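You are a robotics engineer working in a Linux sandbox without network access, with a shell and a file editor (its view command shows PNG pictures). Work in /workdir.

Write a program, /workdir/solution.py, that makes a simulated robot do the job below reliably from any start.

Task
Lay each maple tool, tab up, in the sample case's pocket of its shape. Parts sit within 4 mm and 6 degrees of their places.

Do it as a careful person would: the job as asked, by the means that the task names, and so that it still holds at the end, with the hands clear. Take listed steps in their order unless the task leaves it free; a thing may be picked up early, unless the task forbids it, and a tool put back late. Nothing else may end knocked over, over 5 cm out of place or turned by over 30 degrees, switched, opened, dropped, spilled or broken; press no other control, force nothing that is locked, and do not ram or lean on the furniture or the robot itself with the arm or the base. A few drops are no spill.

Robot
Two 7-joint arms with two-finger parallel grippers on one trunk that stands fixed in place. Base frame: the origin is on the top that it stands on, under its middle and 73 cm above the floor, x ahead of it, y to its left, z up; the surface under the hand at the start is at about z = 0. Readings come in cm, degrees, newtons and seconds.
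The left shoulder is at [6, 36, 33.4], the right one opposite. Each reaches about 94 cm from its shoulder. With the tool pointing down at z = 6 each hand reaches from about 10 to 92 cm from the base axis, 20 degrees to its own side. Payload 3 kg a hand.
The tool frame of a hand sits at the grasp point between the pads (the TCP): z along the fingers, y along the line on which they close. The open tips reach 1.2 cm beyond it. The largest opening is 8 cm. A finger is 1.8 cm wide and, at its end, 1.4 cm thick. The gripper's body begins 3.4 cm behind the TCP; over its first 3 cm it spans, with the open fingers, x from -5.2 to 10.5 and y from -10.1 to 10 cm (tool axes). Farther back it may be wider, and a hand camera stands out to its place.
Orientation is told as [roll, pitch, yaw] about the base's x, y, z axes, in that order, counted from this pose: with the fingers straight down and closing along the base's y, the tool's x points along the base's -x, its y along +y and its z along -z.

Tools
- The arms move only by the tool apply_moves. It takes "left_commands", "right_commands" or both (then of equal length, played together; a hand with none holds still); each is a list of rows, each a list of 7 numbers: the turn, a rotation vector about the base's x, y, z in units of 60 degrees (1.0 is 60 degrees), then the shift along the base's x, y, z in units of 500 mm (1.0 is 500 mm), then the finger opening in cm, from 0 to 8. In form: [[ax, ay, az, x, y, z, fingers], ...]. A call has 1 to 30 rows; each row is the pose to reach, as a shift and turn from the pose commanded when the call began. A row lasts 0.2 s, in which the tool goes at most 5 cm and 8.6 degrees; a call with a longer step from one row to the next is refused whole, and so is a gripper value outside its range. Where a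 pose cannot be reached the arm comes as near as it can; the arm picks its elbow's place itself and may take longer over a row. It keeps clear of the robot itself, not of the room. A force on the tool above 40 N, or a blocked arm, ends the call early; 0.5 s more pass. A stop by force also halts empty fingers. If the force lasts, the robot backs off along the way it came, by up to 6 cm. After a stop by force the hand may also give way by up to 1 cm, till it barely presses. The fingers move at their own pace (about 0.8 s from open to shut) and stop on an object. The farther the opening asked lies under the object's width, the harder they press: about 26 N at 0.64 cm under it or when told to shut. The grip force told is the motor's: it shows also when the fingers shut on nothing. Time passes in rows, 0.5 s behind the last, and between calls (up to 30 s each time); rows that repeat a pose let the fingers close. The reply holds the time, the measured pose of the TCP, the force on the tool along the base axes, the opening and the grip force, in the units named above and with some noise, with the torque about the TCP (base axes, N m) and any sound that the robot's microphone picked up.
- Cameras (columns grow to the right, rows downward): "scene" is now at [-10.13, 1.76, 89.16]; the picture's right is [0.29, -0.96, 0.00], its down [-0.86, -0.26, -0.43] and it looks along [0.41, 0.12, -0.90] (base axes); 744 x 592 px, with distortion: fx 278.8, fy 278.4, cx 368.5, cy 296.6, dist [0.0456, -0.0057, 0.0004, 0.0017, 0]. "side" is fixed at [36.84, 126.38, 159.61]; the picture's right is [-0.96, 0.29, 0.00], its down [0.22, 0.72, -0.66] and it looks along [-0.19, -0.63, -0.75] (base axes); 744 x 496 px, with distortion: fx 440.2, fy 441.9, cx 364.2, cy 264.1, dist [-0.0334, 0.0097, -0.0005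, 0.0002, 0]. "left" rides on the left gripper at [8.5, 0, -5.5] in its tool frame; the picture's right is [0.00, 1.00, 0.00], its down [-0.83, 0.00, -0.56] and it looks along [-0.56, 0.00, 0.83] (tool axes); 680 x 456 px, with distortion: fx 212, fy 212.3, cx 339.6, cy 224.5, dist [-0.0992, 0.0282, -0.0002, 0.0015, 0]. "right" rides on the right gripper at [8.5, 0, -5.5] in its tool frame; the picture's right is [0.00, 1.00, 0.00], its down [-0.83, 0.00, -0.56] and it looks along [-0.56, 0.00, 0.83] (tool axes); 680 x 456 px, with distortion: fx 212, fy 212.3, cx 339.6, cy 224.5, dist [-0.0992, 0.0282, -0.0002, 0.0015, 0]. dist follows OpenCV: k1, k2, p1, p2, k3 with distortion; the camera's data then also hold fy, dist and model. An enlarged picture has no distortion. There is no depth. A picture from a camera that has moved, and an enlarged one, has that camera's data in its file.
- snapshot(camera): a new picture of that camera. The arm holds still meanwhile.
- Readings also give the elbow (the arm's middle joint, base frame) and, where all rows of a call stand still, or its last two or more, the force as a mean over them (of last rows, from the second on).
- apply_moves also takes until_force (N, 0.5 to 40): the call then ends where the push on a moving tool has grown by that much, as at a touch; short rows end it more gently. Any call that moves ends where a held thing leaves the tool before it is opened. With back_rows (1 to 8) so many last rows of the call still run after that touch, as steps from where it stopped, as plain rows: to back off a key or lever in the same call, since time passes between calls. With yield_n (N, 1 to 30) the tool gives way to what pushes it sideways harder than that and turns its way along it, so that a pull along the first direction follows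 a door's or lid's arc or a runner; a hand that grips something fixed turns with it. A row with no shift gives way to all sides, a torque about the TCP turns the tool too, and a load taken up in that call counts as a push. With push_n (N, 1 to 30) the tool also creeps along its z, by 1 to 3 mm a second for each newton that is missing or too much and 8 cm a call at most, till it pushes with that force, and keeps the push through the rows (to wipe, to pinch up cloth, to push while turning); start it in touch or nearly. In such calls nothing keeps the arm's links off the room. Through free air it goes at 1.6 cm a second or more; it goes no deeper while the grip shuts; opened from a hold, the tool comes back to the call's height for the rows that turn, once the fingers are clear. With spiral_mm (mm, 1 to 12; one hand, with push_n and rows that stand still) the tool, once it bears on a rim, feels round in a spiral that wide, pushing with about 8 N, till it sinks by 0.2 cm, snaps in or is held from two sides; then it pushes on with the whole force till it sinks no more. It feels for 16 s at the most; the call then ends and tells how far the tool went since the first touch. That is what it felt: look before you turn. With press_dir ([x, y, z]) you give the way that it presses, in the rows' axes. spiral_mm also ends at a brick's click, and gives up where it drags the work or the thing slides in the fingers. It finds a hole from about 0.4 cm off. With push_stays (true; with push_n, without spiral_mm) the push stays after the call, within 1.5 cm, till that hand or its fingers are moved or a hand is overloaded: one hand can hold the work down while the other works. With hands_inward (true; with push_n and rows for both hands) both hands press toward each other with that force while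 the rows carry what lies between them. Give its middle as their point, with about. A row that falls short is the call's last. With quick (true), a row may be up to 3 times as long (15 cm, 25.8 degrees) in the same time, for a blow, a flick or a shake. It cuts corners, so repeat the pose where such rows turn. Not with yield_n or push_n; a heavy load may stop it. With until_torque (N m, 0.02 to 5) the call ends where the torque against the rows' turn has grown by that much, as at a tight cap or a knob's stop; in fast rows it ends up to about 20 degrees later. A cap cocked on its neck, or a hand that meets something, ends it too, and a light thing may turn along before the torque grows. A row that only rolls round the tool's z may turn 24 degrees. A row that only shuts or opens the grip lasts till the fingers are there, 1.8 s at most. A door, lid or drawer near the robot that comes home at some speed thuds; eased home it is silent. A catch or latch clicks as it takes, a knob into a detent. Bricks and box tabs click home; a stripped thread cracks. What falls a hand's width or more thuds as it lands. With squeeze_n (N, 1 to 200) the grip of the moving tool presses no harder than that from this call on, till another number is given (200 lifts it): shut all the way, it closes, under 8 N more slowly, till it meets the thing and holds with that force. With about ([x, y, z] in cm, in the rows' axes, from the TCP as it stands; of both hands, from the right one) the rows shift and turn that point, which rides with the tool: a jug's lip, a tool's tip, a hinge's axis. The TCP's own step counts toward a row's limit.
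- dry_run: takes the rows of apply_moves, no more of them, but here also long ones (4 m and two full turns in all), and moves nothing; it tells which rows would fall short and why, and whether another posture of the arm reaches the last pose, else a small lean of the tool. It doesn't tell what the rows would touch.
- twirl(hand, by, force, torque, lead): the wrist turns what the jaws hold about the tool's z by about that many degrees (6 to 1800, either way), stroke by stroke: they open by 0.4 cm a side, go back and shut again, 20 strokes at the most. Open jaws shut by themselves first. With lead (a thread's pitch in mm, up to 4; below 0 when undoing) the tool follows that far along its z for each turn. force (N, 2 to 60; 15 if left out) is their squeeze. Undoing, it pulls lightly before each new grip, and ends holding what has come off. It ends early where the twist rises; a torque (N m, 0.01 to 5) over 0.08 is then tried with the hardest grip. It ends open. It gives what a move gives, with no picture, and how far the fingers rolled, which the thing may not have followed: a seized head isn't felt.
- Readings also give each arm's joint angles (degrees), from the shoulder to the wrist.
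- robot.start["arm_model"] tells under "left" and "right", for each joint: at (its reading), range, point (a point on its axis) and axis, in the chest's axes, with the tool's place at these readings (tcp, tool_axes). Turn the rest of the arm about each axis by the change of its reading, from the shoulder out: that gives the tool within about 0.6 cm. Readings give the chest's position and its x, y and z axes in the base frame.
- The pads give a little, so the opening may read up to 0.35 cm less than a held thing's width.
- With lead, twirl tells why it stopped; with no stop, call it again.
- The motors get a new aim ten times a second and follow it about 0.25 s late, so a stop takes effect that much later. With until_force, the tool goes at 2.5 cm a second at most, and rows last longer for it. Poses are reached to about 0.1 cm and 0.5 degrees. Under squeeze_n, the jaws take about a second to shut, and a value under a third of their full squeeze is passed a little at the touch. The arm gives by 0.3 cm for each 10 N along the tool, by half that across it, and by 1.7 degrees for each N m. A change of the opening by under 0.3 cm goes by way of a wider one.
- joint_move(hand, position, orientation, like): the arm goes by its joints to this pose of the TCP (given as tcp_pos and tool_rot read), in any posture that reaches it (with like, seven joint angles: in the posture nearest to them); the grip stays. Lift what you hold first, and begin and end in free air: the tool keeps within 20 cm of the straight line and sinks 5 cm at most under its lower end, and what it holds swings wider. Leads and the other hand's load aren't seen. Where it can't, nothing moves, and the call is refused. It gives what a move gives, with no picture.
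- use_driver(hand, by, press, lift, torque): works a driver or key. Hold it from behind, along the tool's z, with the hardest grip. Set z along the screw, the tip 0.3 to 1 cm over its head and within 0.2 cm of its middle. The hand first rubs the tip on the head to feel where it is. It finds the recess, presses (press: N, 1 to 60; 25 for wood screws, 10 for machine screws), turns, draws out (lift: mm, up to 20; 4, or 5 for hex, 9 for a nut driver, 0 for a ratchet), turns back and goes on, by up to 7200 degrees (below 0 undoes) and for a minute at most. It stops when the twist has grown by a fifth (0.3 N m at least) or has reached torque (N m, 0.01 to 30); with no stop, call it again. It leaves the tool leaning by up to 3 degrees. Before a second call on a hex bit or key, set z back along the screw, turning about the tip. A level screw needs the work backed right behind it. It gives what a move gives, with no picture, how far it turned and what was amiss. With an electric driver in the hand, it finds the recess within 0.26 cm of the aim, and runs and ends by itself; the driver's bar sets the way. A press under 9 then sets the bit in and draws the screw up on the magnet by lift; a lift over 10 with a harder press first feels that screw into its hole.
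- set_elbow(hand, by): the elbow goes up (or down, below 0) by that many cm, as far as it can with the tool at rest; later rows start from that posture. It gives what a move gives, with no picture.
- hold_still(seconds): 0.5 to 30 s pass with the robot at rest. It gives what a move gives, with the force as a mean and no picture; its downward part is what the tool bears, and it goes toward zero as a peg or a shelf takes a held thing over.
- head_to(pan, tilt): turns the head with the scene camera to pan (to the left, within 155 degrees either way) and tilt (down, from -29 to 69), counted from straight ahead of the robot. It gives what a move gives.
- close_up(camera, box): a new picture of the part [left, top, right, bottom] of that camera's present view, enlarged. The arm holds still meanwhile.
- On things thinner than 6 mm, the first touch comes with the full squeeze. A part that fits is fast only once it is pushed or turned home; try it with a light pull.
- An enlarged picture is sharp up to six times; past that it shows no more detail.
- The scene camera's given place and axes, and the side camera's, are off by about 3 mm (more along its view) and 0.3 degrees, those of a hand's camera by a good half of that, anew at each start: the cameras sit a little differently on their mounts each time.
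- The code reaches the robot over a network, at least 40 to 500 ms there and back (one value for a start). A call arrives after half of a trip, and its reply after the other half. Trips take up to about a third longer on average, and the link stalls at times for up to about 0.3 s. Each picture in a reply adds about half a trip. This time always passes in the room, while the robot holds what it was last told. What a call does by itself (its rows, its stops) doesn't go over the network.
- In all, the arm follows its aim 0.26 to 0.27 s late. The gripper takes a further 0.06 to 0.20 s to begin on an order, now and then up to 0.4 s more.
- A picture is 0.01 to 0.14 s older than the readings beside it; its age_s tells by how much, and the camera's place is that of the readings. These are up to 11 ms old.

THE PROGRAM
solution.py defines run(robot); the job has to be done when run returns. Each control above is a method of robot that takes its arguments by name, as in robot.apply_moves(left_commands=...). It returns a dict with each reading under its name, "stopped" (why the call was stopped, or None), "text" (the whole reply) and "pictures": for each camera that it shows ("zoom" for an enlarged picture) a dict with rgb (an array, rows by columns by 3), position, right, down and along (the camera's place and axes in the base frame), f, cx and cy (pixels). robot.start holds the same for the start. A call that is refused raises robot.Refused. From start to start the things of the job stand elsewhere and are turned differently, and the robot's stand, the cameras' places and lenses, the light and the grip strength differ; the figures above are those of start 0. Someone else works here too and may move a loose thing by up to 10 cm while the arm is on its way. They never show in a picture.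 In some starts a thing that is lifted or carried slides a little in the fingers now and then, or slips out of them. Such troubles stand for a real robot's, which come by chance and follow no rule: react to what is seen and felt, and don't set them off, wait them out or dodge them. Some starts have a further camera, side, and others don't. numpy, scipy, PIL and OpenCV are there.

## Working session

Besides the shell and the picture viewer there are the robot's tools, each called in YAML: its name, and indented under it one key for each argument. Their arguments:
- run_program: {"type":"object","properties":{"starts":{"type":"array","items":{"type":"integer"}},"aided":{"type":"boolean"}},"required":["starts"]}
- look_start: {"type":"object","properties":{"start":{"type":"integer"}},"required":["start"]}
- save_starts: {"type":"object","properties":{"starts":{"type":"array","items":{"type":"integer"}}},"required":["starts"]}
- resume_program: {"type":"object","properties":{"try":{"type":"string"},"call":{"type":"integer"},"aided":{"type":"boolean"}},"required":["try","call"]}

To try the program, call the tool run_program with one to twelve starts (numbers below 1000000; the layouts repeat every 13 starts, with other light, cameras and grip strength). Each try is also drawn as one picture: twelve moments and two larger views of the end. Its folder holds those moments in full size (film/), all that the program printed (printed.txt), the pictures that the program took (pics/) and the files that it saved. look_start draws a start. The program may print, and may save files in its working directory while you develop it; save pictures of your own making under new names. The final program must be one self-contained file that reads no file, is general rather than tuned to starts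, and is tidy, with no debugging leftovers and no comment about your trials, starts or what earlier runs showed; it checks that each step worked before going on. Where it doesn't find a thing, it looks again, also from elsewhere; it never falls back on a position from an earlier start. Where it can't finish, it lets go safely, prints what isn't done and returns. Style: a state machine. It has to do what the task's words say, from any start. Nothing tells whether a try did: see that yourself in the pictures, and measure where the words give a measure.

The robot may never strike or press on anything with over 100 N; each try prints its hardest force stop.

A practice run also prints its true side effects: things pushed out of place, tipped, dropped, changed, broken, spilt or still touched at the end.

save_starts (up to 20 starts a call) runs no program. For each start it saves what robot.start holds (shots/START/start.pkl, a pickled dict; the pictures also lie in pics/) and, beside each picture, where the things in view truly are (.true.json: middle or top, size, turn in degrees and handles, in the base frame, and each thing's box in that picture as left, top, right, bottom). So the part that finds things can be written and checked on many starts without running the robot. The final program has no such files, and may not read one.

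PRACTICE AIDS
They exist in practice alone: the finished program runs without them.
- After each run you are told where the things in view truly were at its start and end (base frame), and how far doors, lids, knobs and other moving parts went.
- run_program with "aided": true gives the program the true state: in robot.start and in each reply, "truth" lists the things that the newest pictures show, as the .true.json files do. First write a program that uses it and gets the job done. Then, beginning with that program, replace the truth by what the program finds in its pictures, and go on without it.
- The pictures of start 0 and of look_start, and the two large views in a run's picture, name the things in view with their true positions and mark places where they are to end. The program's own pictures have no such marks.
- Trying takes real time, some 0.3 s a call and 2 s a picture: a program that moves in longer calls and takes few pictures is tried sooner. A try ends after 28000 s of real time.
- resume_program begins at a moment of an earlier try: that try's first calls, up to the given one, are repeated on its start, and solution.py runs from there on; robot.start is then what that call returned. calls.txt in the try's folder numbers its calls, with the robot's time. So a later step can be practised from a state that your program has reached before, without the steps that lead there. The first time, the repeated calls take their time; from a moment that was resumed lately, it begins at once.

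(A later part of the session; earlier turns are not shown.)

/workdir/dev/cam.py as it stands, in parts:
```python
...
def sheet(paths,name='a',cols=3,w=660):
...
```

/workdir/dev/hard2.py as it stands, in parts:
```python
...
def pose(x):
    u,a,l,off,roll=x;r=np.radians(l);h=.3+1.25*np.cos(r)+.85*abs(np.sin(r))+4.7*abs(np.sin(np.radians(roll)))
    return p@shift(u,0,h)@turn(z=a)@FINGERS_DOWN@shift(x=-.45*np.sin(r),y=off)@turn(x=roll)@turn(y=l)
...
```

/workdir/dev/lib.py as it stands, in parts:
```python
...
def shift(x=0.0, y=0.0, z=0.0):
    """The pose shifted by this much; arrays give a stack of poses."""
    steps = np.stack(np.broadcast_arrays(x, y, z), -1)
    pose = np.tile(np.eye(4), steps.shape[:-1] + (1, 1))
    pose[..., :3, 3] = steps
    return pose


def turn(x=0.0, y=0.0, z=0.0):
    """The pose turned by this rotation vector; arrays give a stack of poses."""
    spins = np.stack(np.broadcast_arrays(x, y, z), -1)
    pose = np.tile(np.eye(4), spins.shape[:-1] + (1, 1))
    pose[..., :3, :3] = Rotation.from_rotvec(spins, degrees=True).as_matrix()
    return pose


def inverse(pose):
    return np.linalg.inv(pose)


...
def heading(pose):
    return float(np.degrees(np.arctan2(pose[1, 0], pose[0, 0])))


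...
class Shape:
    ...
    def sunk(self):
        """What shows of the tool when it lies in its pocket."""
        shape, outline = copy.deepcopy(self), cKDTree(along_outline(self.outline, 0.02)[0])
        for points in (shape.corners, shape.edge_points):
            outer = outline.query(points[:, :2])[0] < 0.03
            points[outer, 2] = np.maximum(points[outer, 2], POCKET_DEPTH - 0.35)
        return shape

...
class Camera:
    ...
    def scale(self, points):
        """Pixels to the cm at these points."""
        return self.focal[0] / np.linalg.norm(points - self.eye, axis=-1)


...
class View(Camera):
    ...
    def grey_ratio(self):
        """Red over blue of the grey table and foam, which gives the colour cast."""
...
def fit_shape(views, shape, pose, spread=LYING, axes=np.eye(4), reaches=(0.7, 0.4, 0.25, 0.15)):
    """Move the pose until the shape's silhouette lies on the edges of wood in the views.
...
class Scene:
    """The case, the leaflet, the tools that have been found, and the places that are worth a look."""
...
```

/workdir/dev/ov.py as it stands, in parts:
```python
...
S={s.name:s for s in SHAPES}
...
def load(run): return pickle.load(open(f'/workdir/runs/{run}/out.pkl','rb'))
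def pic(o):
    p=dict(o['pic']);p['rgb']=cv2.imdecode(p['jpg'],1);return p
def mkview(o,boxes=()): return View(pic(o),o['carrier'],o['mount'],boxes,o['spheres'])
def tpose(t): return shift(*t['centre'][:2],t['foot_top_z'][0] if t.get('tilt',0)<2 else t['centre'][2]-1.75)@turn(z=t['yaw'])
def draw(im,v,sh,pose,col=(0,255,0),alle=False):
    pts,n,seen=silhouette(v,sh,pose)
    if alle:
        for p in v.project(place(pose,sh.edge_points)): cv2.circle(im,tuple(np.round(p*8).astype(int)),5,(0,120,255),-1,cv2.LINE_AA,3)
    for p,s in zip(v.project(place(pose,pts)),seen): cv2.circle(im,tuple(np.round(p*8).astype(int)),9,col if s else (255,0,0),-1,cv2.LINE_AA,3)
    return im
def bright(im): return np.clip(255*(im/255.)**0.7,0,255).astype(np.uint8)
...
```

```bash
cd /workdir/dev; export OMP_NUM_THREADS=1 OPENBLAS_NUM_THREADS=1; cat cam.py | head -40; cat > prof.py <<'E'
from ov import *
import matplotlib
E
python -c "import matplotlib" ; cat > prof.py <<'E'
from ov import *
O=load(sys.argv[1]);ims=[]
for i in map(int,sys.argv[2:]):
    o=O[i];v=mkview(o);rgb=pic(o)['rgb'];name=o['fits'][0][0];T=tpose(o['truth']['maple '+name])
    sh=S[name] if T[2,3]>5 or T[2,3]<4 else S[name].sunk()
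    ims.append(draw(bright(rgb).copy(),v,sh,T))
    c=v.rgb[...,0]-v.rgb[...,2]*v.grey_ratio()
    ims.append(draw(np.dstack([np.clip(128+c*2,0,255)]*3).astype(np.uint8),v,sh,T))
    ims.append(draw(np.dstack([v.wood*255]*3).astype(np.uint8),v,sh,T))
    print(i,v.scale(T[:3,3]),v.grey_ratio(),rgb.shape)
sheet(ims)
E
python prof.py 014_start20 133
```

```text
import numpy as np, cv2, json, pickle, glob
class Cam:
    def __init__(s,p):
        s.rgb=p.get('rgb'); s.pos=np.array(p['position'],float)
        R=np.array([p['right'],p['down'],p['along']],float); u,_,vt=np.linalg.svd(R); s.R=u@vt
        s.fx=p['f']; s.fy=p.get('fy',p['f']); s.cx=p['cx']; s.cy=p['cy']; s.dist=np.array(p.get('dist',[0]*5),float)
    def project(s,P):
        c=(np.asarray(P,float)-s.pos)@s.R.T
        z=np.maximum(c[...,2],1e-3); x=c[...,0]/z; y=c[...,1]/z
        k1,k2,p1,p2,k3=s.dist; r2=np.minimum(x*x+y*y,4.5); g=1+r2*(k1+r2*(k2+r2*k3))
        xd=x*g+2*p1*x*y+p2*(r2+2*x*x); yd=y*g+p1*(r2+2*y*y)+2*p2*x*y
        return np.stack([s.fx*xd+s.cx,s.fy*yd+s.cy],-1)
    def rays(s,uv):
        uv=np.asarray(uv,float); K=np.array([[s.fx,0,s.cx],[0,s.fy,s.cy],[0,0,1]])
        n=cv2.undistortPointsIter(uv.reshape(-1,1,2),K,s.dist,None,None,(3,40,1e-9)).reshape(uv.shape)
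        return np.concatenate([n,np.ones(n.shape[:-1]+(1,))],-1)@s.R
    def onz(s,uv,z):
        d=s.rays(uv); return s.pos+d*((z-s.pos[2])/d[...,2])[...,None]
    def rect(s,x0,x1,y0,y1,z,res):
        xs=np.arange(x1,x0,-res); ys=np.arange(y1,y0,-res)
        X,Y=np.meshgrid(xs,ys,indexing='ij'); uv=s.project(np.stack([X,Y,np.full_like(X,z)],-1)).astype('f4')
        return cv2.remap(s.rgb,uv[...,0],uv[...,1],cv2.INTER_CUBIC)
def load(path):
    p=json.load(open(path.replace('.png','.json'))); p['rgb']=cv2.imread(path)[...,::-1].copy(); return p
def start(s): return pickle.load(open(f'/workdir/shots/{s}/start.pkl','rb'))
def truth(s):
    T={}
    for f in glob.glob(f'/workdir/shots/{s}/pics/*.true.json'):
        for t in json.load(open(f))['things']: T[t['name']]=t
    return T
def save(n,im): cv2.imwrite('/workdir/v/'+n+'.png',np.ascontiguousarray(im[...,::-1]) if im.ndim==3 else im)
def sheet(paths,name='a',cols=3,w=660):
    ims=[]
    for p in paths:
        im=cv2.imread(p)[...,::-1] if isinstance(p,str) else p
        if im.ndim==2: im=np.dstack([im]*3)
        im=cv2.resize(im,(w,int(im.shape[0]*w/im.shape[1])),interpolation=cv2.INTER_AREA if w<im.shape[1] else cv2.INTER_CUBIC)
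        if isinstance(p,str): cv2.putText(im,p.split('/')[-1],(5,18),0,0.55,(255,255,0),1)
        ims.append(im)
    rows=[]
133 31.067168749020865 1.208099365234375 (455, 680, 3)Traceback (most recent call last):
  File "<string>", line 1, in <module>
    import matplotlib
ModuleNotFoundError: No module named 'matplotlib'
```

View /workdir/v/a.png

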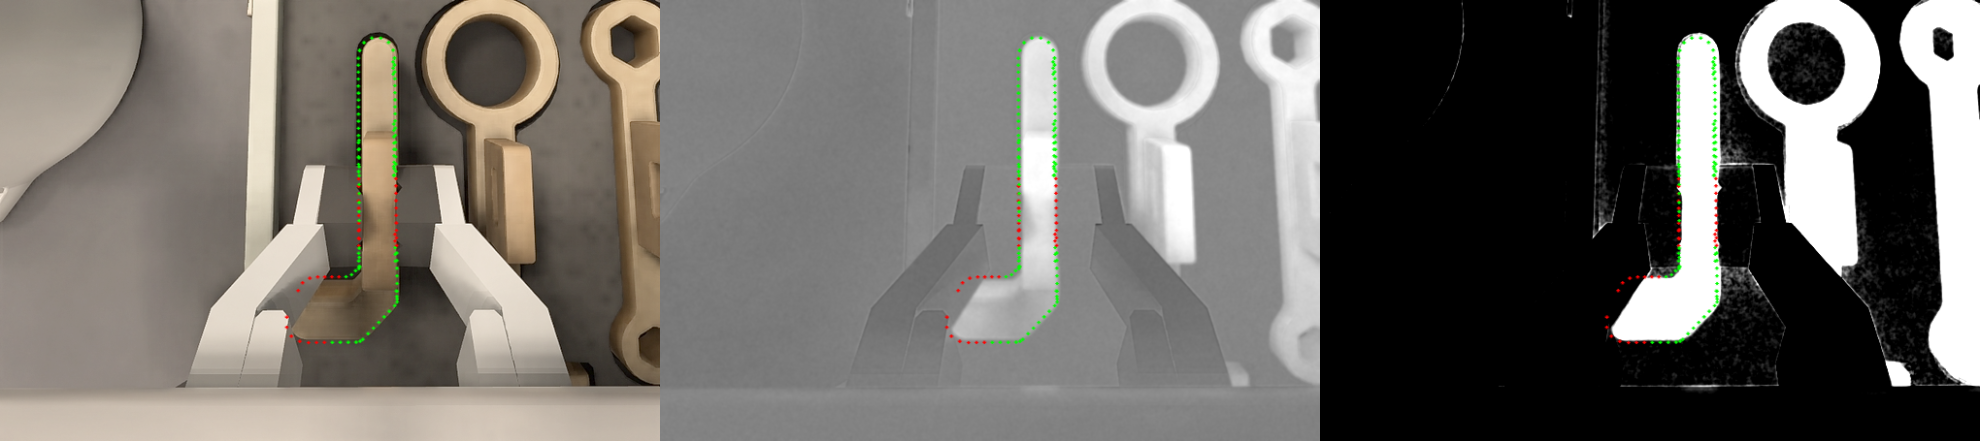

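```bash
cd /workdir/dev; export OMP_NUM_THREADS=1 OPENBLAS_NUM_THREADS=1; cat > p2.py <<'E'
from ov import *
O=load('014_start20');o=O[133];v=mkview(o);rgb=pic(o)['rgb'].astype(float)
g=v.grey_ratio()
for x in range(358,418,2):
    p=rgb[76:84,x].mean(0);print(x,p.round(),round(p[0]-p[2]*g,1),v.wood[80,x].round(2))
print('ring')
for x in range(425,470,2):
    p=rgb[60:64,x].mean(0);print(x,p.round(),round(p[0]-p[2]*g,1),v.wood[62,x].round(2))
E
python p2.py
```

```text
358 [75. 68. 59.] 3.5 0.0
360 [73. 65. 57.] 4.5 0.0
362 [72. 64. 56.] 4.0 0.0
364 [73. 66. 58.] 3.1 0.0
366 [64. 58. 52.] 0.5 0.0
368 [3. 1. 0.] 2.9 0.72
370 [9. 6. 4.] 3.5 0.84
372 [36. 22.  7.] 27.5 1.0
374 [174. 142. 104.] 48.4 1.0
376 [189. 154. 112.] 54.7 1.0
378 [187. 152. 111.] 53.3 1.0
380 [183. 150. 109.] 51.8 1.0
382 [180. 146. 107.] 50.2 1.0
384 [179. 146. 107.] 49.2 1.0
386 [177. 144. 105.] 50.1 1.0
388 [176. 144. 106.] 48.6 1.0
390 [176. 144. 105.] 49.0 1.0
392 [175. 143. 105.] 48.6 1.0
394 [177. 145. 107.] 47.7 1.0
396 [176. 144. 106.] 48.1 1.0
398 [176. 144. 106.] 47.9 1.0
400 [175. 144. 106.] 47.4 1.0
402 [176. 145. 106.] 48.1 1.0
404 [156. 124.  88.] 49.6 1.0
406 [151. 121.  85.] 47.6 1.0
408 [103.  78.  51.] 41.6 1.0
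410 [10.  0.  0.] 10.4 1.0
412 [30. 25. 22.] 3.9 0.5
414 [27. 23. 20.] 3.1 0.16
416 [29. 25. 22.] 2.7 0.03
ring
425 [62. 56. 49.] 3.4 0.0
427 [37. 33. 29.] 2.5 0.0
429 [12. 11.  8.] 2.5 0.32
431 [14. 12. 10.] 1.7 0.09
433 [9. 5. 1.] 7.7 1.0
435 [67. 52. 38.] 21.0 1.0
437 [74. 55. 35.] 32.0 1.0
439 [132. 107.  77.] 39.3 1.0
441 [182. 151. 112.] 47.0 1.0
443 [182. 150. 110.] 49.3 1.0
445 [185. 153. 114.] 47.8 1.0
447 [186. 154. 114.] 48.2 1.0
449 [188. 156. 116.] 48.7 1.0
451 [189. 154. 115.] 50.3 1.0
453 [194. 159. 120.] 49.4 1.0
455 [167. 133.  94.] 53.7 1.0
457 [174. 146. 112.] 38.5 1.0
459 [23. 13.  1.] 21.5 1.0
461 [21. 17. 14.] 3.2 0.49
463 [21. 17. 14.] 3.7 0.34
465 [24. 20. 16.] 3.6 0.23
467 [23. 19. 17.] 2.8 0.11
469 [24. 20. 16.] 3.8 0.32
```

```bash
cd /workdir/dev; export OMP_NUM_THREADS=1 OPENBLAS_NUM_THREADS=1; cat > t8.py <<'E'
"""evaluate wood measures on logged close-ups"""
from ov import *
import lib,glob,os
RUNS=['012_start2','013_start0','013_start4']+['014_start%d'%s for s in (14,16,18,20,21,23)]
def collect():
    D=[]
    for run in RUNS:
        seen=set()
        for i,o in enumerate(load(run)):
            if o['tag'] in('grasp','seat','approach','release') and o['fits']:
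                name,p0,p1,a,s=o['fits'][0];t=o['truth'].get('maple '+name)
                if not t or t.get('tilt',0)>1 or a<0.55: continue
                T=tpose(t);tag=o['tag']
                if tag=='seat': tag='high' if T[2,3]>8 else 'low'
                if tag=='release' and T[2,3]<1: tag='approach'
                if (name,tag) in seen or np.linalg.norm(p0[:2,3]-T[:2,3])>0.6: continue
                seen.add((name,tag))
                D.append((run,i,tag,name,{k:o[k] for k in('pic','carrier','mount','spheres','case','leaflet','tools')},shift(*p0[:2,3],T[2,3])@turn(z=heading(p0)),T))
    return D
if not os.path.exists('/tmp/D8.pkl'): pickle.dump(collect(),open('/tmp/D8.pkl','wb'))
D=pickle.load(open('/tmp/D8.pkl','rb'))
def boxes(o,name):
    sc=Scene();sc.case=o['case'];sc.leaflet=o['leaflet'];sc.tools={S[n]:p for n,p in o['tools'].items()};return sc.boxes(without=S[name])
SUNK={n:s.sunk() for n,s in S.items()}
def evaluate(wood,label,show=0.17,step=1,vertical=True):
    E={}
    for run,i,tag,name,o,p0,T in D[::step]:
        v=mkview(o,boxes(o,name))
        if wood: v.wood=wood(v)
        sh=SUNK[name] if tag=='release' else S[name]
        m=lib.fit_shape([v],sh,p0)
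        z=lib.fit_shape([v],sh,p0,np.array([1e-3,1e-3,3,1e-3,1e-3,1e-3])).pose[2,3]-T[2,3] if vertical and tag in('high','low') else 0
        z2=lib.fit_shape([v],sh,p0,np.array([3,3,3,1e-3,1e-3,20])).pose[2,3]-T[2,3] if vertical and tag in('high','low') else 0
        e=(inverse(T)@m.pose);a=(heading(e)+90)%180-90
        E.setdefault(tag,[]).append(np.r_[e[:2,3],a,z,z2,m.agreement])
        if np.abs(e[:2,3]).max()>show or m.agreement<0.76: print('  ',run,i,tag,name,e[:3,3],round(a,1),round(m.agreement,2))
    for tag,v in E.items():
        v=np.array(v);print(label,tag,len(v),'rms',np.sqrt((v[:,:5]**2).mean(0)).round(3).tolist(),'max',np.abs(v[:,:5]).max(0),'zmean',v[:,3:5].mean(0),'ag',v[:,5].mean().round(3),v[:,5].min().round(2),flush=True)
def mk(K,lo=0.2,hi=0.75):
    def wood(v):
        r,b=v.rgb[...,0],v.rgb[...,2]*v.grey_ratio();level=48/(304+K)
        return np.clip(((r-b)/(r+b+K)/level-lo)/(hi-lo),0,1)
    return wood
if __name__=='__main__':
    print(len(D))
    for K in map(float,sys.argv[1:]): evaluate(mk(K),K)
E
python -c "import t8"; (time python t8.py 25 300 > r1.txt) 2>&1 | grep real & python t8.py 120 1000 > r2.txt; wait; cat r1.txt r2.txt
```

```text
real	0m51.197s
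534
   012_start2 332 high magnifier [-0.26 -0.08  0.  ] 0.1 0.97
   012_start2 333 low magnifier [-0.18 -0.06  0.  ] 0.0 0.93
   012_start2 334 release magnifier [-0.2  -0.05  0.  ] 0.2 0.96
   013_start0 48 release mallet [-0.17 -0.01 -0.  ] 0.4 1.0
   013_start0 90 approach tape measure [-0.01  0.18  0.  ] -0.2 0.96
   013_start0 91 grasp tape measure [-0.01  0.2   0.  ] 0.2 0.85
   013_start0 96 grasp magnifier [-0.05 -0.02  0.  ] 0.4 0.74
   013_start0 110 low clamp [ 0.15 -0.2   0.  ] 1.5 0.75
   013_start0 180 grasp try square [ 0.06  0.11 -0.  ] 0.5 0.69
   013_start4 45 grasp mallet [-0.17 -0.15 -0.  ] 0.3 0.75
   013_start4 164 high dusting brush [-0.2   0.06  0.  ] 0.3 0.92
   013_start4 165 low dusting brush [-0.2   0.02  0.  ] -0.2 0.88
   014_start16 61 release ring spanner [0.1  0.04 0.  ] -0.0 0.7
   014_start16 97 high dusting brush [-0.2   0.03 -0.  ] -0.0 0.82
   014_start18 50 grasp mallet [-0.17 -0.04 -0.  ] 0.3 0.97
   014_start20 96 grasp dusting brush [-0.04  0.01 -0.  ] -0.5 0.64
   014_start20 98 low dusting brush [-0.23  0.06  0.  ] -0.6 0.85
   014_start20 157 approach try square [-0.03  0.04 -0.  ] 0.3 0.73
   014_start20 158 grasp try square [-0.06  0.04 -0.  ] 0.4 0.73
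   014_start21 85 approach ring spanner [ 0.03 -0.02 -0.  ] -0.0 0.73
   014_start21 86 grasp ring spanner [ 0.01 -0.02 -0.  ] -0.3 0.68
   014_start23 84 grasp ring spanner [ 0.09 -0.06 -0.  ] 0.1 0.71
   014_start23 104 approach magnifier [0.   0.01 0.  ] -0.1 0.7
   014_start23 105 grasp magnifier [-0.03  0.04  0.  ] -0.0 0.63
   014_start23 107 low magnifier [-0.09  0.04  0.  ] 0.1 0.73
   014_start23 108 release magnifier [-0.    0.01  0.  ] 0.9 0.61
   014_start23 126 grasp dusting brush [ 0.06 -0.    0.  ] -0.4 0.65
   014_start23 131 grasp pocket level [0.08 0.02 0.  ] -0.4 0.62
   014_start23 137 high angle key [-0.47  0.01  0.  ] 1.1 0.93
   014_start23 196 grasp try square [ 0.13  0.04 -0.  ] -0.5 0.75
25.0 approach 116 rms [0.053, 0.061, 0.356, 0.0, 0.0] max [0.14 0.18 0.97 0.   0.  ] zmean [0. 0.] ag 0.929 0.7
25.0 high 107 rms [0.09, 0.066, 0.365, 0.083, 0.129] max [0.47 0.14 1.09 0.26 0.79] zmean [-0.    0.01] ag 0.938 0.81
25.0 low 101 rms [0.074, 0.064, 0.39, 0.078, 0.104] max [0.23 0.2  1.48 0.35 0.35] zmean [0.01 0.04] ag 0.938 0.73
25.0 release 111 rms [0.07, 0.066, 0.382, 0.0, 0.0] max [0.2  0.14 1.75 0.   0.  ] zmean [0. 0.] ag 0.957 0.61
25.0 grasp 99 rms [0.068, 0.06, 0.47, 0.0, 0.0] max [0.17 0.2  2.03 0.   0.  ] zmean [0. 0.] ag 0.883 0.62
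   012_start2 33 approach stubby driver [-0.07 -0.03 -0.  ] -0.5 0.68
   012_start2 161 low mallet [-0.05 -0.   -0.  ] 0.3 0.73
   012_start2 323 approach magnifier [ 0.01 -0.07 -0.  ] 0.0 0.67
   012_start2 332 high magnifier [-0.29 -0.09  0.  ] 0.1 0.86
   012_start2 333 low magnifier [-0.24 -0.07  0.  ] -0.1 0.9
   012_start2 334 release magnifier [-0.17 -0.05  0.  ] 0.1 0.97
   013_start0 48 release mallet [-0.18 -0.04 -0.  ] 0.4 1.0
   013_start0 90 approach tape measure [-0.01  0.19 -0.  ] -0.5 0.99
   013_start0 91 grasp tape measure [0.  0.2 0. ] -0.3 0.85
   013_start0 109 high clamp [ 0.09 -0.03 -0.  ] 0.0 0.76
   013_start0 110 low clamp [ 0.14 -0.23  0.  ] 0.4 0.73
   013_start4 45 grasp mallet [-0.18 -0.13 -0.  ] 0.8 0.72
   013_start4 126 high pliers [-0.04  0.04 -0.  ] 0.5 0.7
   014_start14 63 grasp mallet [-0.09 -0.08 -0.  ] -0.4 0.76
   014_start14 92 low open spanner [0.08 0.04 0.  ] 0.1 0.62
   014_start14 114 high tape measure [-0.07  0.12 -0.  ] -0.0 0.6
   014_start14 115 low tape measure [-0.09  0.1  -0.  ] 0.3 0.75
   014_start14 118 grasp magnifier [ 0.22 -0.06 -0.  ] 0.4 0.78
   014_start14 120 low magnifier [-0.04 -0.06 -0.  ] -0.4 0.73
   014_start14 125 low plumb bob [-0.12 -0.02  0.  ] -0.1 0.75
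   014_start14 127 approach clamp [-0.04 -0.05 -0.  ] -0.7 0.68
   014_start14 133 approach pocket level [-0.1   0.02 -0.  ] -0.0 0.49
   014_start14 134 grasp pocket level [-0.05 -0.07 -0.  ] -0.3 0.48
   014_start16 31 approach stubby driver [-0.09  0.01 -0.  ] -1.5 0.72
   014_start16 32 grasp stubby driver [-0.13 -0.03 -0.  ] -2.5 0.47
   014_start16 102 grasp pocket level [ 0.04  0.02 -0.  ] -1.1 0.52
   014_start18 34 grasp stubby driver [ 0.01  0.1  -0.  ] -0.5 0.75
   014_start18 55 low mallet [-0.19  0.07 -0.  ] 0.2 0.81
   014_start18 63 grasp ring spanner [ 0.03  0.14 -0.  ] 0.0 0.62
   014_start18 80 low magnifier [-0.1  -0.07 -0.  ] -0.4 0.64
   014_start18 87 approach clamp [ 0.    0.04 -0.  ] -0.6 0.65
   014_start18 88 grasp clamp [ 0.02 -0.06 -0.  ] -1.5 0.42
   014_start18 90 low clamp [-0.05  0.   -0.  ] -1.5 0.75
   014_start18 215 high try square [ 0.17  0.03 -0.  ] 0.4 0.77
   014_start18 216 low try square [ 0.07  0.01 -0.  ] 0.1 0.7
   014_start20 34 grasp stubby driver [-0.11  0.1  -0.  ] 0.2 0.74
   014_start20 43 approach open spanner [-0.05 -0.05 -0.  ] -0.1 0.68
   014_start20 44 grasp open spanner [-0.05 -0.15 -0.  ] -0.5 0.52
   014_start20 54 grasp pliers [ 0.06  0.07 -0.  ] 0.3 0.59
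   014_start20 55 high pliers [ 0.   -0.03 -0.  ] -0.1 0.63
   014_start20 56 low pliers [ 0.03  0.04 -0.  ] -0.1 0.66
   014_start20 57 release pliers [-0.27  0.02 -0.  ] 0.1 0.95
   014_start20 58 approach tape measure [ 0.24 -0.06 -0.  ] 0.5 0.78
   014_start20 62 grasp tape measure [-0.05 -0.02 -0.  ] 0.5 0.67
   014_start20 63 high tape measure [-0.21  0.   -0.  ] -0.2 0.92
   014_start20 72 low magnifier [-0.04 -0.09 -0.  ] 0.0 0.73
   014_start20 79 approach clamp [-0.1   0.01 -0.  ] -0.0 0.61
   014_start20 118 grasp clamp [ 0.07  0.08 -0.  ] -0.3 0.56
   014_start20 157 approach try square [-0.05  0.06 -0.  ] 0.2 0.7
   014_start20 158 grasp try square [-0.11  0.09 -0.  ] 0.0 0.55
   014_start20 159 high try square [-0.17  0.03 -0.  ] -0.2 0.7
   014_start21 36 grasp stubby driver [-0.02  0.07 -0.  ] 0.3 0.76
   014_start21 229 low try square [-0.01 -0.12 -0.  ] 0.2 0.74
   014_start23 61 grasp open spanner [ 0.01 -0.02 -0.  ] 0.5 0.59
   014_start23 65 high open spanner [-0.05  0.12  0.  ] 0.6 0.69
   014_start23 66 low open spanner [-0.09  0.12  0.  ] 0.3 0.73
   014_start23 131 grasp pocket level [ 0.13  0.04 -0.  ] 0.0 0.71
300.0 approach 116 rms [0.062, 0.064, 0.383, 0.0, 0.0] max [0.24 0.19 1.47 0.   0.  ] zmean [0. 0.] ag 0.927 0.49
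300.0 high 107 rms [0.081, 0.072, 0.345, 0.091, 0.126] max [0.29 0.16 1.2  0.3  0.36] zmean [-0.02 -0.06] ag 0.897 0.6
300.0 low 101 rms [0.08, 0.074, 0.385, 0.078, 0.112] max [0.24 0.23 1.49 0.27 0.31] zmean [-0.01 -0.06] ag 0.874 0.62
300.0 release 111 rms [0.077, 0.065, 0.371, 0.0, 0.0] max [0.27 0.15 2.14 0.   0.  ] zmean [0. 0.] ag 0.961 0.8
300.0 grasp 99 rms [0.078, 0.066, 0.507, 0.0, 0.0] max [0.22 0.2  2.53 0.   0.  ] zmean [0. 0.] ag 0.864 0.42
534
   012_start2 323 approach magnifier [ 0.02 -0.07 -0.  ] 0.1 0.75
   012_start2 332 high magnifier [-0.28 -0.08  0.  ] -0.0 0.95
   012_start2 333 low magnifier [-0.22 -0.07  0.  ] -0.0 0.98
   012_start2 334 release magnifier [-0.19 -0.05  0.  ] 0.1 0.99
   013_start0 48 release mallet [-0.17 -0.03 -0.  ] 0.4 1.0
   013_start0 90 approach tape measure [-0.01  0.19 -0.  ] -0.4 0.98
   013_start0 91 grasp tape measure [-0.   0.2  0. ] -0.1 0.85
   013_start0 110 low clamp [ 0.15 -0.23  0.  ] 1.0 0.78
   013_start4 45 grasp mallet [-0.18 -0.08 -0.  ] -0.4 0.93
   013_start4 164 high dusting brush [-0.18  0.06 -0.  ] 0.3 0.93
   013_start4 165 low dusting brush [-0.18  0.02  0.  ] -0.2 0.86
   014_start14 114 high tape measure [-0.06  0.11  0.  ] -0.2 0.72
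   014_start14 118 grasp magnifier [ 0.18 -0.04 -0.  ] 0.2 0.86
   014_start14 133 approach pocket level [-0.01 -0.01 -0.  ] -0.2 0.74
   014_start18 34 grasp stubby driver [ 0.    0.08 -0.  ] -0.5 0.74
   014_start18 55 low mallet [-0.17  0.04 -0.  ] 0.3 0.88
   014_start18 63 grasp ring spanner [ 0.03  0.11 -0.  ] 0.1 0.72
   014_start18 88 grasp clamp [ 0.03 -0.08 -0.  ] -0.9 0.66
   014_start20 44 grasp open spanner [-0.05  0.   -0.  ] 0.5 0.73
   014_start20 54 grasp pliers [ 0.05  0.05 -0.  ] 0.2 0.75
   014_start20 57 release pliers [-0.21  0.02 -0.  ] 0.1 0.95
   014_start20 63 high tape measure [-0.18 -0.01 -0.  ] -0.1 0.93
   014_start20 79 approach clamp [-0.08  0.02 -0.  ] -0.1 0.72
   014_start20 157 approach try square [-0.03  0.06 -0.  ] 0.3 0.75
   014_start20 158 grasp try square [-0.09  0.07 -0.  ] 0.2 0.69
120.0 approach 116 rms [0.055, 0.065, 0.36, 0.0, 0.0] max [0.14 0.19 1.06 0.   0.  ] zmean [0. 0.] ag 0.951 0.72
120.0 high 107 rms [0.078, 0.07, 0.359, 0.084, 0.114] max [0.28 0.15 1.42 0.27 0.4 ] zmean [-0.01 -0.03] ag 0.928 0.72
120.0 low 101 rms [0.075, 0.07, 0.37, 0.073, 0.092] max [0.22 0.23 1.07 0.31 0.28] zmean [ 0.01 -0.02] ag 0.932 0.78
120.0 release 111 rms [0.072, 0.064, 0.35, 0.0, 0.0] max [0.21 0.14 2.01 0.   0.  ] zmean [0. 0.] ag 0.971 0.84
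120.0 grasp 99 rms [0.073, 0.062, 0.403, 0.0, 0.0] max [0.18 0.2  1.61 0.   0.  ] zmean [0. 0.] ag 0.909 0.66
   012_start2 33 approach stubby driver [-0.07 -0.07 -0.  ] -0.3 0.54
   012_start2 36 low stubby driver [-0.11  0.1  -0.  ] -0.3 0.71
   012_start2 161 low mallet [-0.07  0.05 -0.  ] -0.4 0.42
   012_start2 169 high open spanner [-0.03  0.16  0.  ] 0.2 0.72
   012_start2 261 low tape measure [0.15 0.1  0.  ] 0.7 0.72
   012_start2 323 approach magnifier [ 0.43 -0.05 -0.  ] -0.2 0.7
   012_start2 332 high magnifier [-0.31 -0.09  0.  ] 0.0 0.74
   012_start2 333 low magnifier [-0.25 -0.07  0.  ] -0.2 0.63
   012_start2 446 high dusting brush [-0.06 -0.03 -0.  ] 0.2 0.69
   012_start2 447 low dusting brush [-0.11 -0.06 -0.  ] 0.2 0.68
   012_start2 452 low pocket level [-0.09 -0.1  -0.  ] 0.2 0.72
   013_start0 48 release mallet [-0.19 -0.06 -0.  ] 0.4 0.95
   013_start0 49 approach open spanner [-0.04 -0.04 -0.  ] 0.2 0.58
   013_start0 80 grasp ring spanner [-0.1  -0.02 -0.  ] -0.1 0.56
   013_start0 90 approach tape measure [-0.01  0.19 -0.  ] -0.5 0.98
   013_start0 91 grasp tape measure [0.01 0.2  0.  ] -0.4 0.85
   013_start0 96 grasp magnifier [-0.13 -0.01 -0.  ] 0.4 0.64
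   013_start0 98 low magnifier [-0.16 -0.04  0.  ] -0.2 0.61
   013_start0 109 high clamp [ 0.08 -0.03 -0.  ] 0.4 0.69
   013_start0 110 low clamp [ 0.14 -0.21 -0.  ] -0.8 0.36
   013_start0 120 low pocket level [ 0.11  0.07 -0.  ] 0.3 0.74
   013_start4 44 approach mallet [-0.08 -0.02 -0.  ] -0.0 0.57
   013_start4 45 grasp mallet [-0.18 -0.17 -0.  ] 0.9 0.56
   013_start4 126 high pliers [-0.03  0.04 -0.  ] 0.5 0.6
   013_start4 128 release pliers [-0.21  0.03 -0.  ] -0.2 0.92
   014_start14 63 grasp mallet [ 0.03 -0.08 -0.  ] -0.2 0.67
   014_start14 91 high open spanner [ 0.11 -0.05 -0.  ] 0.2 0.74
   014_start14 92 low open spanner [ 0.09  0.06 -0.  ] 0.1 0.48
   014_start14 95 grasp ring spanner [ 0.09  0.05 -0.  ] 0.1 0.69
   014_start14 96 high ring spanner [ 0.06  0.01 -0.  ] -0.2 0.65
   014_start14 97 low ring spanner [ 0.1  -0.07 -0.  ] -0.5 0.55
   014_start14 102 low pliers [-0.01 -0.07 -0.  ] -0.2 0.74
   014_start14 114 high tape measure [-0.07  0.13 -0.  ] -0.1 0.61
   014_start14 115 low tape measure [-0.09  0.12 -0.  ] -0.3 0.55
   014_start14 117 approach magnifier [ 0.06 -0.04 -0.  ] 0.1 0.73
   014_start14 118 grasp magnifier [ 0.23 -0.08 -0.  ] 0.7 0.61
   014_start14 120 low magnifier [ 0.2  -0.03 -0.  ] -0.5 0.54
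   014_start14 123 grasp plumb bob [-0.02  0.   -0.  ] 0.1 0.71
   014_start14 124 high plumb bob [-0.14 -0.11  0.  ] 0.1 0.71
   014_start14 125 low plumb bob [-0.15 -0.03 -0.  ] -0.1 0.49
   014_start14 127 approach clamp [-0.04 -0.07 -0.  ] -0.6 0.63
   014_start14 133 approach pocket level [-0.08  0.02 -0.  ] 0.0 0.16
   014_start14 134 grasp pocket level [-0.08 -0.04 -0.  ] -0.6 0.25
   014_start16 31 approach stubby driver [-0.08 -0.04 -0.  ] -1.3 0.56
   014_start16 32 grasp stubby driver [-0.06 -0.06 -0.  ] -2.6 0.39
   014_start16 33 high stubby driver [0.02 0.17 0.  ] 0.2 0.89
   014_start16 55 low open spanner [-0.03  0.16  0.  ] -0.5 0.75
   014_start16 71 grasp pliers [-0.05  0.17 -0.  ] -0.4 0.79
   014_start16 88 low plumb bob [ 0.04  0.08 -0.  ] 0.5 0.75
   014_start16 101 approach pocket level [-0.04  0.01 -0.  ] 0.1 0.74
   014_start16 102 grasp pocket level [ 0.07 -0.01 -0.  ] -1.5 0.45
   014_start18 34 grasp stubby driver [ 0.    0.11 -0.  ] -0.5 0.72
   014_start18 47 low stubby driver [-0.09  0.18 -0.  ] 0.3 0.62
   014_start18 54 high mallet [-0.18  0.08 -0.  ] 0.2 0.8
   014_start18 55 low mallet [-0.2   0.09 -0.  ] 0.1 0.79
   014_start18 56 release mallet [-0.17 -0.11 -0.  ] -0.1 0.92
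   014_start18 60 low open spanner [ 0.03 -0.04 -0.  ] -0.3 0.75
   014_start18 62 approach ring spanner [-0.02  0.09 -0.  ] -0.7 0.74
   014_start18 63 grasp ring spanner [ 0.14 -0.21 -0.  ] 0.2 0.19
   014_start18 68 grasp pliers [-0.18 -0.02 -0.  ] -0.1 0.84
   014_start18 71 release pliers [ 0.17 -0.14 -0.  ] 0.3 0.98
   014_start18 75 low tape measure [-0.14  0.06 -0.  ] -0.4 0.66
   014_start18 78 grasp magnifier [ 0.01 -0.05 -0.  ] -0.4 0.73
   014_start18 79 high magnifier [-0.03 -0.07 -0.  ] -0.4 0.66
   014_start18 80 low magnifier [-0.11 -0.05 -0.  ] -0.6 0.47
   014_start18 84 high plumb bob [-0.05 -0.06 -0.  ] -0.2 0.74
   014_start18 87 approach clamp [ 0.02  0.09 -0.  ] -0.7 0.66
   014_start18 88 grasp clamp [ 0.03 -0.05 -0.  ] -1.6 0.36
   014_start18 90 low clamp [-0.01  0.04 -0.  ] -1.0 0.42
   014_start18 108 low dusting brush [-0.11 -0.03 -0.  ] -0.2 0.73
   014_start18 112 high pocket level [-0.17 -0.05 -0.  ] -0.2 0.79
   014_start18 113 low pocket level [-0.15 -0.01 -0.  ] 0.6 0.71
   014_start18 114 release pocket level [ 0.14 -0.09 -0.  ] 0.3 0.75
   014_start18 215 high try square [ 0.19  0.05 -0.  ] 0.6 0.67
   014_start18 216 low try square [ 0.08  0.03 -0.  ] 0.3 0.57
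   014_start20 34 grasp stubby driver [-0.11  0.1  -0.  ] 0.2 0.63
   014_start20 36 low stubby driver [-0.11  0.09 -0.  ] -0.3 0.71
   014_start20 39 grasp mallet [-0.04  0.03 -0.  ] -0.0 0.6
   014_start20 40 high mallet [ 0.06  0.02 -0.  ] -0.4 0.75
   014_start20 41 low mallet [ 0.01  0.02 -0.  ] -0.7 0.53
   014_start20 43 approach open spanner [-0.04 -0.08 -0.  ] -0.0 0.56
   014_start20 44 grasp open spanner [ 0.05 -0.24 -0.  ] 0.1 0.44
   014_start20 45 high open spanner [-0.09  0.1   0.  ] 0.0 0.66
   014_start20 46 low open spanner [-0.09  0.01 -0.  ] -0.8 0.69
   014_start20 54 grasp pliers [ 0.06  0.15 -0.  ] 0.7 0.53
   014_start20 55 high pliers [ 0.02  0.01 -0.  ] 0.3 0.57
   014_start20 56 low pliers [ 0.04  0.17 -0.  ] 0.9 0.54
   014_start20 57 release pliers [-0.34  0.02 -0.  ] 0.1 0.92
   014_start20 58 approach tape measure [ 0.3  -0.06 -0.  ] 0.7 0.7
   014_start20 62 grasp tape measure [ 0.03 -0.   -0.  ] 0.6 0.47
   014_start20 63 high tape measure [-0.22  0.02 -0.  ] -0.1 0.74
   014_start20 64 low tape measure [-0.14  0.03 -0.  ] -0.1 0.56
   014_start20 72 low magnifier [-0.05 -0.1  -0.  ] -0.1 0.51
   014_start20 79 approach clamp [ 0.1  -0.01 -0.  ] 0.4 0.51
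   014_start20 98 low dusting brush [ 0.13  0.05 -0.  ] -0.6 0.67
   014_start20 118 grasp clamp [ 0.03  0.05 -0.  ] 0.6 0.31
   014_start20 128 low pocket level [-0.03 -0.13 -0.  ] 0.5 0.67
   014_start20 157 approach try square [-0.06  0.06 -0.  ] 0.1 0.62
   014_start20 158 grasp try square [-0.12  0.11 -0.  ] -0.1 0.41
   014_start20 159 high try square [-0.17  0.05 -0.  ] -0.4 0.58
   014_start20 160 low try square [-0.02  0.09 -0.  ] -0.4 0.61
   014_start21 36 grasp stubby driver [-0.04  0.1  -0.  ] 0.3 0.7
   014_start21 37 high stubby driver [-0.03  0.04 -0.  ] -0.4 0.73
   014_start21 50 low mallet [ 0.04 -0.08 -0.  ] -0.3 0.59
   014_start21 82 high open spanner [-0.05  0.13  0.  ] 1.2 0.7
   014_start21 83 low open spanner [-0.12  0.13 -0.  ] 0.5 0.71
   014_start21 91 grasp pliers [ 0.04  0.08 -0.  ] -0.1 0.72
   014_start21 93 low pliers [ 0.03  0.1  -0.  ] -0.5 0.74
   014_start21 94 release pliers [-0.17  0.1  -0.  ] -0.2 0.91
   014_start21 103 low magnifier [ 0.07 -0.09 -0.  ] 0.3 0.54
   014_start21 106 grasp plumb bob [ 0.08 -0.07 -0.  ] 0.9 0.52
   014_start21 112 high clamp [ 0.03 -0.09 -0.  ] -0.2 0.76
   014_start21 224 low angle key [ 0.08 -0.06 -0.  ] -0.1 0.72
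   014_start21 228 high try square [-0.1  -0.07 -0.  ] 0.3 0.74
   014_start21 229 low try square [-0.03 -0.13 -0.  ] 0.1 0.71
   014_start23 49 low stubby driver [-0.06  0.19  0.  ] -0.8 0.93
   014_start23 60 approach open spanner [ 0.    0.01 -0.  ] 0.4 0.59
   014_start23 61 grasp open spanner [ 0.01  0.02 -0.  ] 0.7 0.48
   014_start23 65 high open spanner [-0.06  0.14  0.  ] 0.8 0.6
   014_start23 66 low open spanner [-0.1   0.15 -0.  ] 0.3 0.62
   014_start23 131 grasp pocket level [ 0.12  0.03 -0.  ] -0.0 0.51
1000.0 approach 116 rms [0.078, 0.064, 0.391, 0.0, 0.0] max [0.43 0.19 1.26 0.   0.  ] zmean [0. 0.] ag 0.887 0.16
1000.0 high 107 rms [0.087, 0.076, 0.367, 0.111, 0.143] max [0.31 0.17 1.18 0.51 0.39] zmean [-0.03 -0.08] ag 0.833 0.57
1000.0 low 101 rms [0.09, 0.08, 0.538, 0.11, 0.149] max [0.25 0.21 3.44 0.44 0.47] zmean [-0.03 -0.1 ] ag 0.767 0.36
1000.0 release 111 rms [0.087, 0.067, 0.433, 0.0, 0.0] max [0.34 0.16 2.37 0.   0.  ] zmean [0. 0.] ag 0.925 0.75
1000.0 grasp 99 rms [0.083, 0.074, 0.565, 0.0, 0.0] max [0.23 0.24 2.62 0.   0.  ] zmean [0. 0.] ag 0.802 0.19
```

```bash
cd /workdir/dev; export OMP_NUM_THREADS=1 OPENBLAS_NUM_THREADS=1; sed -i "s/if np.abs(e\[:2,3\]).max()>show or m.agreement<0.76: print/if show and (np.abs(e[:2,3]).max()>show or m.agreement<0.76): print/; s/v\[:,5\].min().round(2),flush=True)/v[:,5].min().round(2),(v[:,5]<.8).sum(),flush=True)/" t8.py
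cat > t9.py <<'E'
from t8 import *
for a in sys.argv[1:]:
    evaluate(mk(*eval(a)),a,show=0)
E
python t9.py 70,0.2,0.75 120,0.12,0.6 > r1.txt & python t9.py 90,0.15,0.7 180,0.1,0.55 > r2.txt; wait; cat r1.txt r2.txt
```

```text
70,0.2,0.75 approach 116 rms [0.053, 0.063, 0.353, 0.0, 0.0] max [0.15 0.19 0.99 0.   0.  ] zmean [0. 0.] ag 0.95 0.72 3
70,0.2,0.75 high 107 rms [0.076, 0.068, 0.355, 0.084, 0.131] max [0.27 0.14 1.23 0.25 0.82] zmean [-0.01 -0.01] ag 0.935 0.81 0
70,0.2,0.75 low 101 rms [0.072, 0.068, 0.377, 0.074, 0.089] max [0.21 0.23 1.49 0.33 0.32] zmean [0.01 0.  ] ag 0.941 0.76 2
70,0.2,0.75 release 111 rms [0.071, 0.065, 0.352, 0.0, 0.0] max [0.19 0.14 1.91 0.   0.  ] zmean [0. 0.] ag 0.971 0.77 1
70,0.2,0.75 grasp 99 rms [0.07, 0.061, 0.422, 0.0, 0.0] max [0.18 0.2  1.88 0.   0.  ] zmean [0. 0.] ag 0.909 0.66 6
120,0.12,0.6 approach 116 rms [0.053, 0.063, 0.355, 0.0, 0.0] max [0.15 0.19 0.99 0.   0.  ] zmean [0. 0.] ag 0.951 0.77 3
120,0.12,0.6 high 107 rms [0.076, 0.066, 0.351, 0.082, 0.126] max [0.26 0.14 1.29 0.27 0.79] zmean [0. 0.] ag 0.944 0.78 1
120,0.12,0.6 low 101 rms [0.072, 0.068, 0.38, 0.075, 0.089] max [0.2  0.23 1.38 0.34 0.31] zmean [0.02 0.01] ag 0.943 0.79 4
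120,0.12,0.6 release 111 rms [0.07, 0.064, 0.352, 0.0, 0.0] max [0.2  0.14 1.92 0.   0.  ] zmean [0. 0.] ag 0.969 0.72 1
120,0.12,0.6 grasp 99 rms [0.068, 0.061, 0.434, 0.0, 0.0] max [0.16 0.19 1.97 0.   0.  ] zmean [0. 0.] ag 0.908 0.66 7
90,0.15,0.7 approach 116 rms [0.053, 0.063, 0.358, 0.0, 0.0] max [0.15 0.19 1.02 0.   0.  ] zmean [0. 0.] ag 0.95 0.74 4
90,0.15,0.7 high 107 rms [0.076, 0.067, 0.347, 0.083, 0.127] max [0.27 0.14 1.06 0.25 0.78] zmean [-0.   -0.01] ag 0.938 0.78 1
90,0.15,0.7 low 101 rms [0.072, 0.068, 0.375, 0.073, 0.089] max [0.21 0.23 1.3  0.32 0.31] zmean [0.01 0.  ] ag 0.942 0.78 3
90,0.15,0.7 release 111 rms [0.071, 0.064, 0.351, 0.0, 0.0] max [0.2  0.14 1.92 0.   0.  ] zmean [0. 0.] ag 0.97 0.77 1
90,0.15,0.7 grasp 99 rms [0.069, 0.061, 0.42, 0.0, 0.0] max [0.17 0.2  1.96 0.   0.  ] zmean [0. 0.] ag 0.907 0.66 8
180,0.1,0.55 approach 116 rms [0.053, 0.064, 0.352, 0.0, 0.0] max [0.14 0.19 1.08 0.   0.  ] zmean [0. 0.] ag 0.953 0.77 3
180,0.1,0.55 high 107 rms [0.076, 0.066, 0.343, 0.082, 0.132] max [0.26 0.14 1.18 0.27 0.89] zmean [0. 0.] ag 0.945 0.78 1
180,0.1,0.55 low 101 rms [0.072, 0.068, 0.362, 0.074, 0.088] max [0.21 0.23 1.   0.32 0.3 ] zmean [0.02 0.  ] ag 0.941 0.8 2
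180,0.1,0.55 release 111 rms [0.07, 0.064, 0.351, 0.0, 0.0] max [0.2  0.14 1.94 0.   0.  ] zmean [0. 0.] ag 0.969 0.75 1
180,0.1,0.55 grasp 99 rms [0.069, 0.061, 0.426, 0.0, 0.0] max [0.16 0.2  2.01 0.   0.  ] zmean [0. 0.] ag 0.909 0.67 6
```

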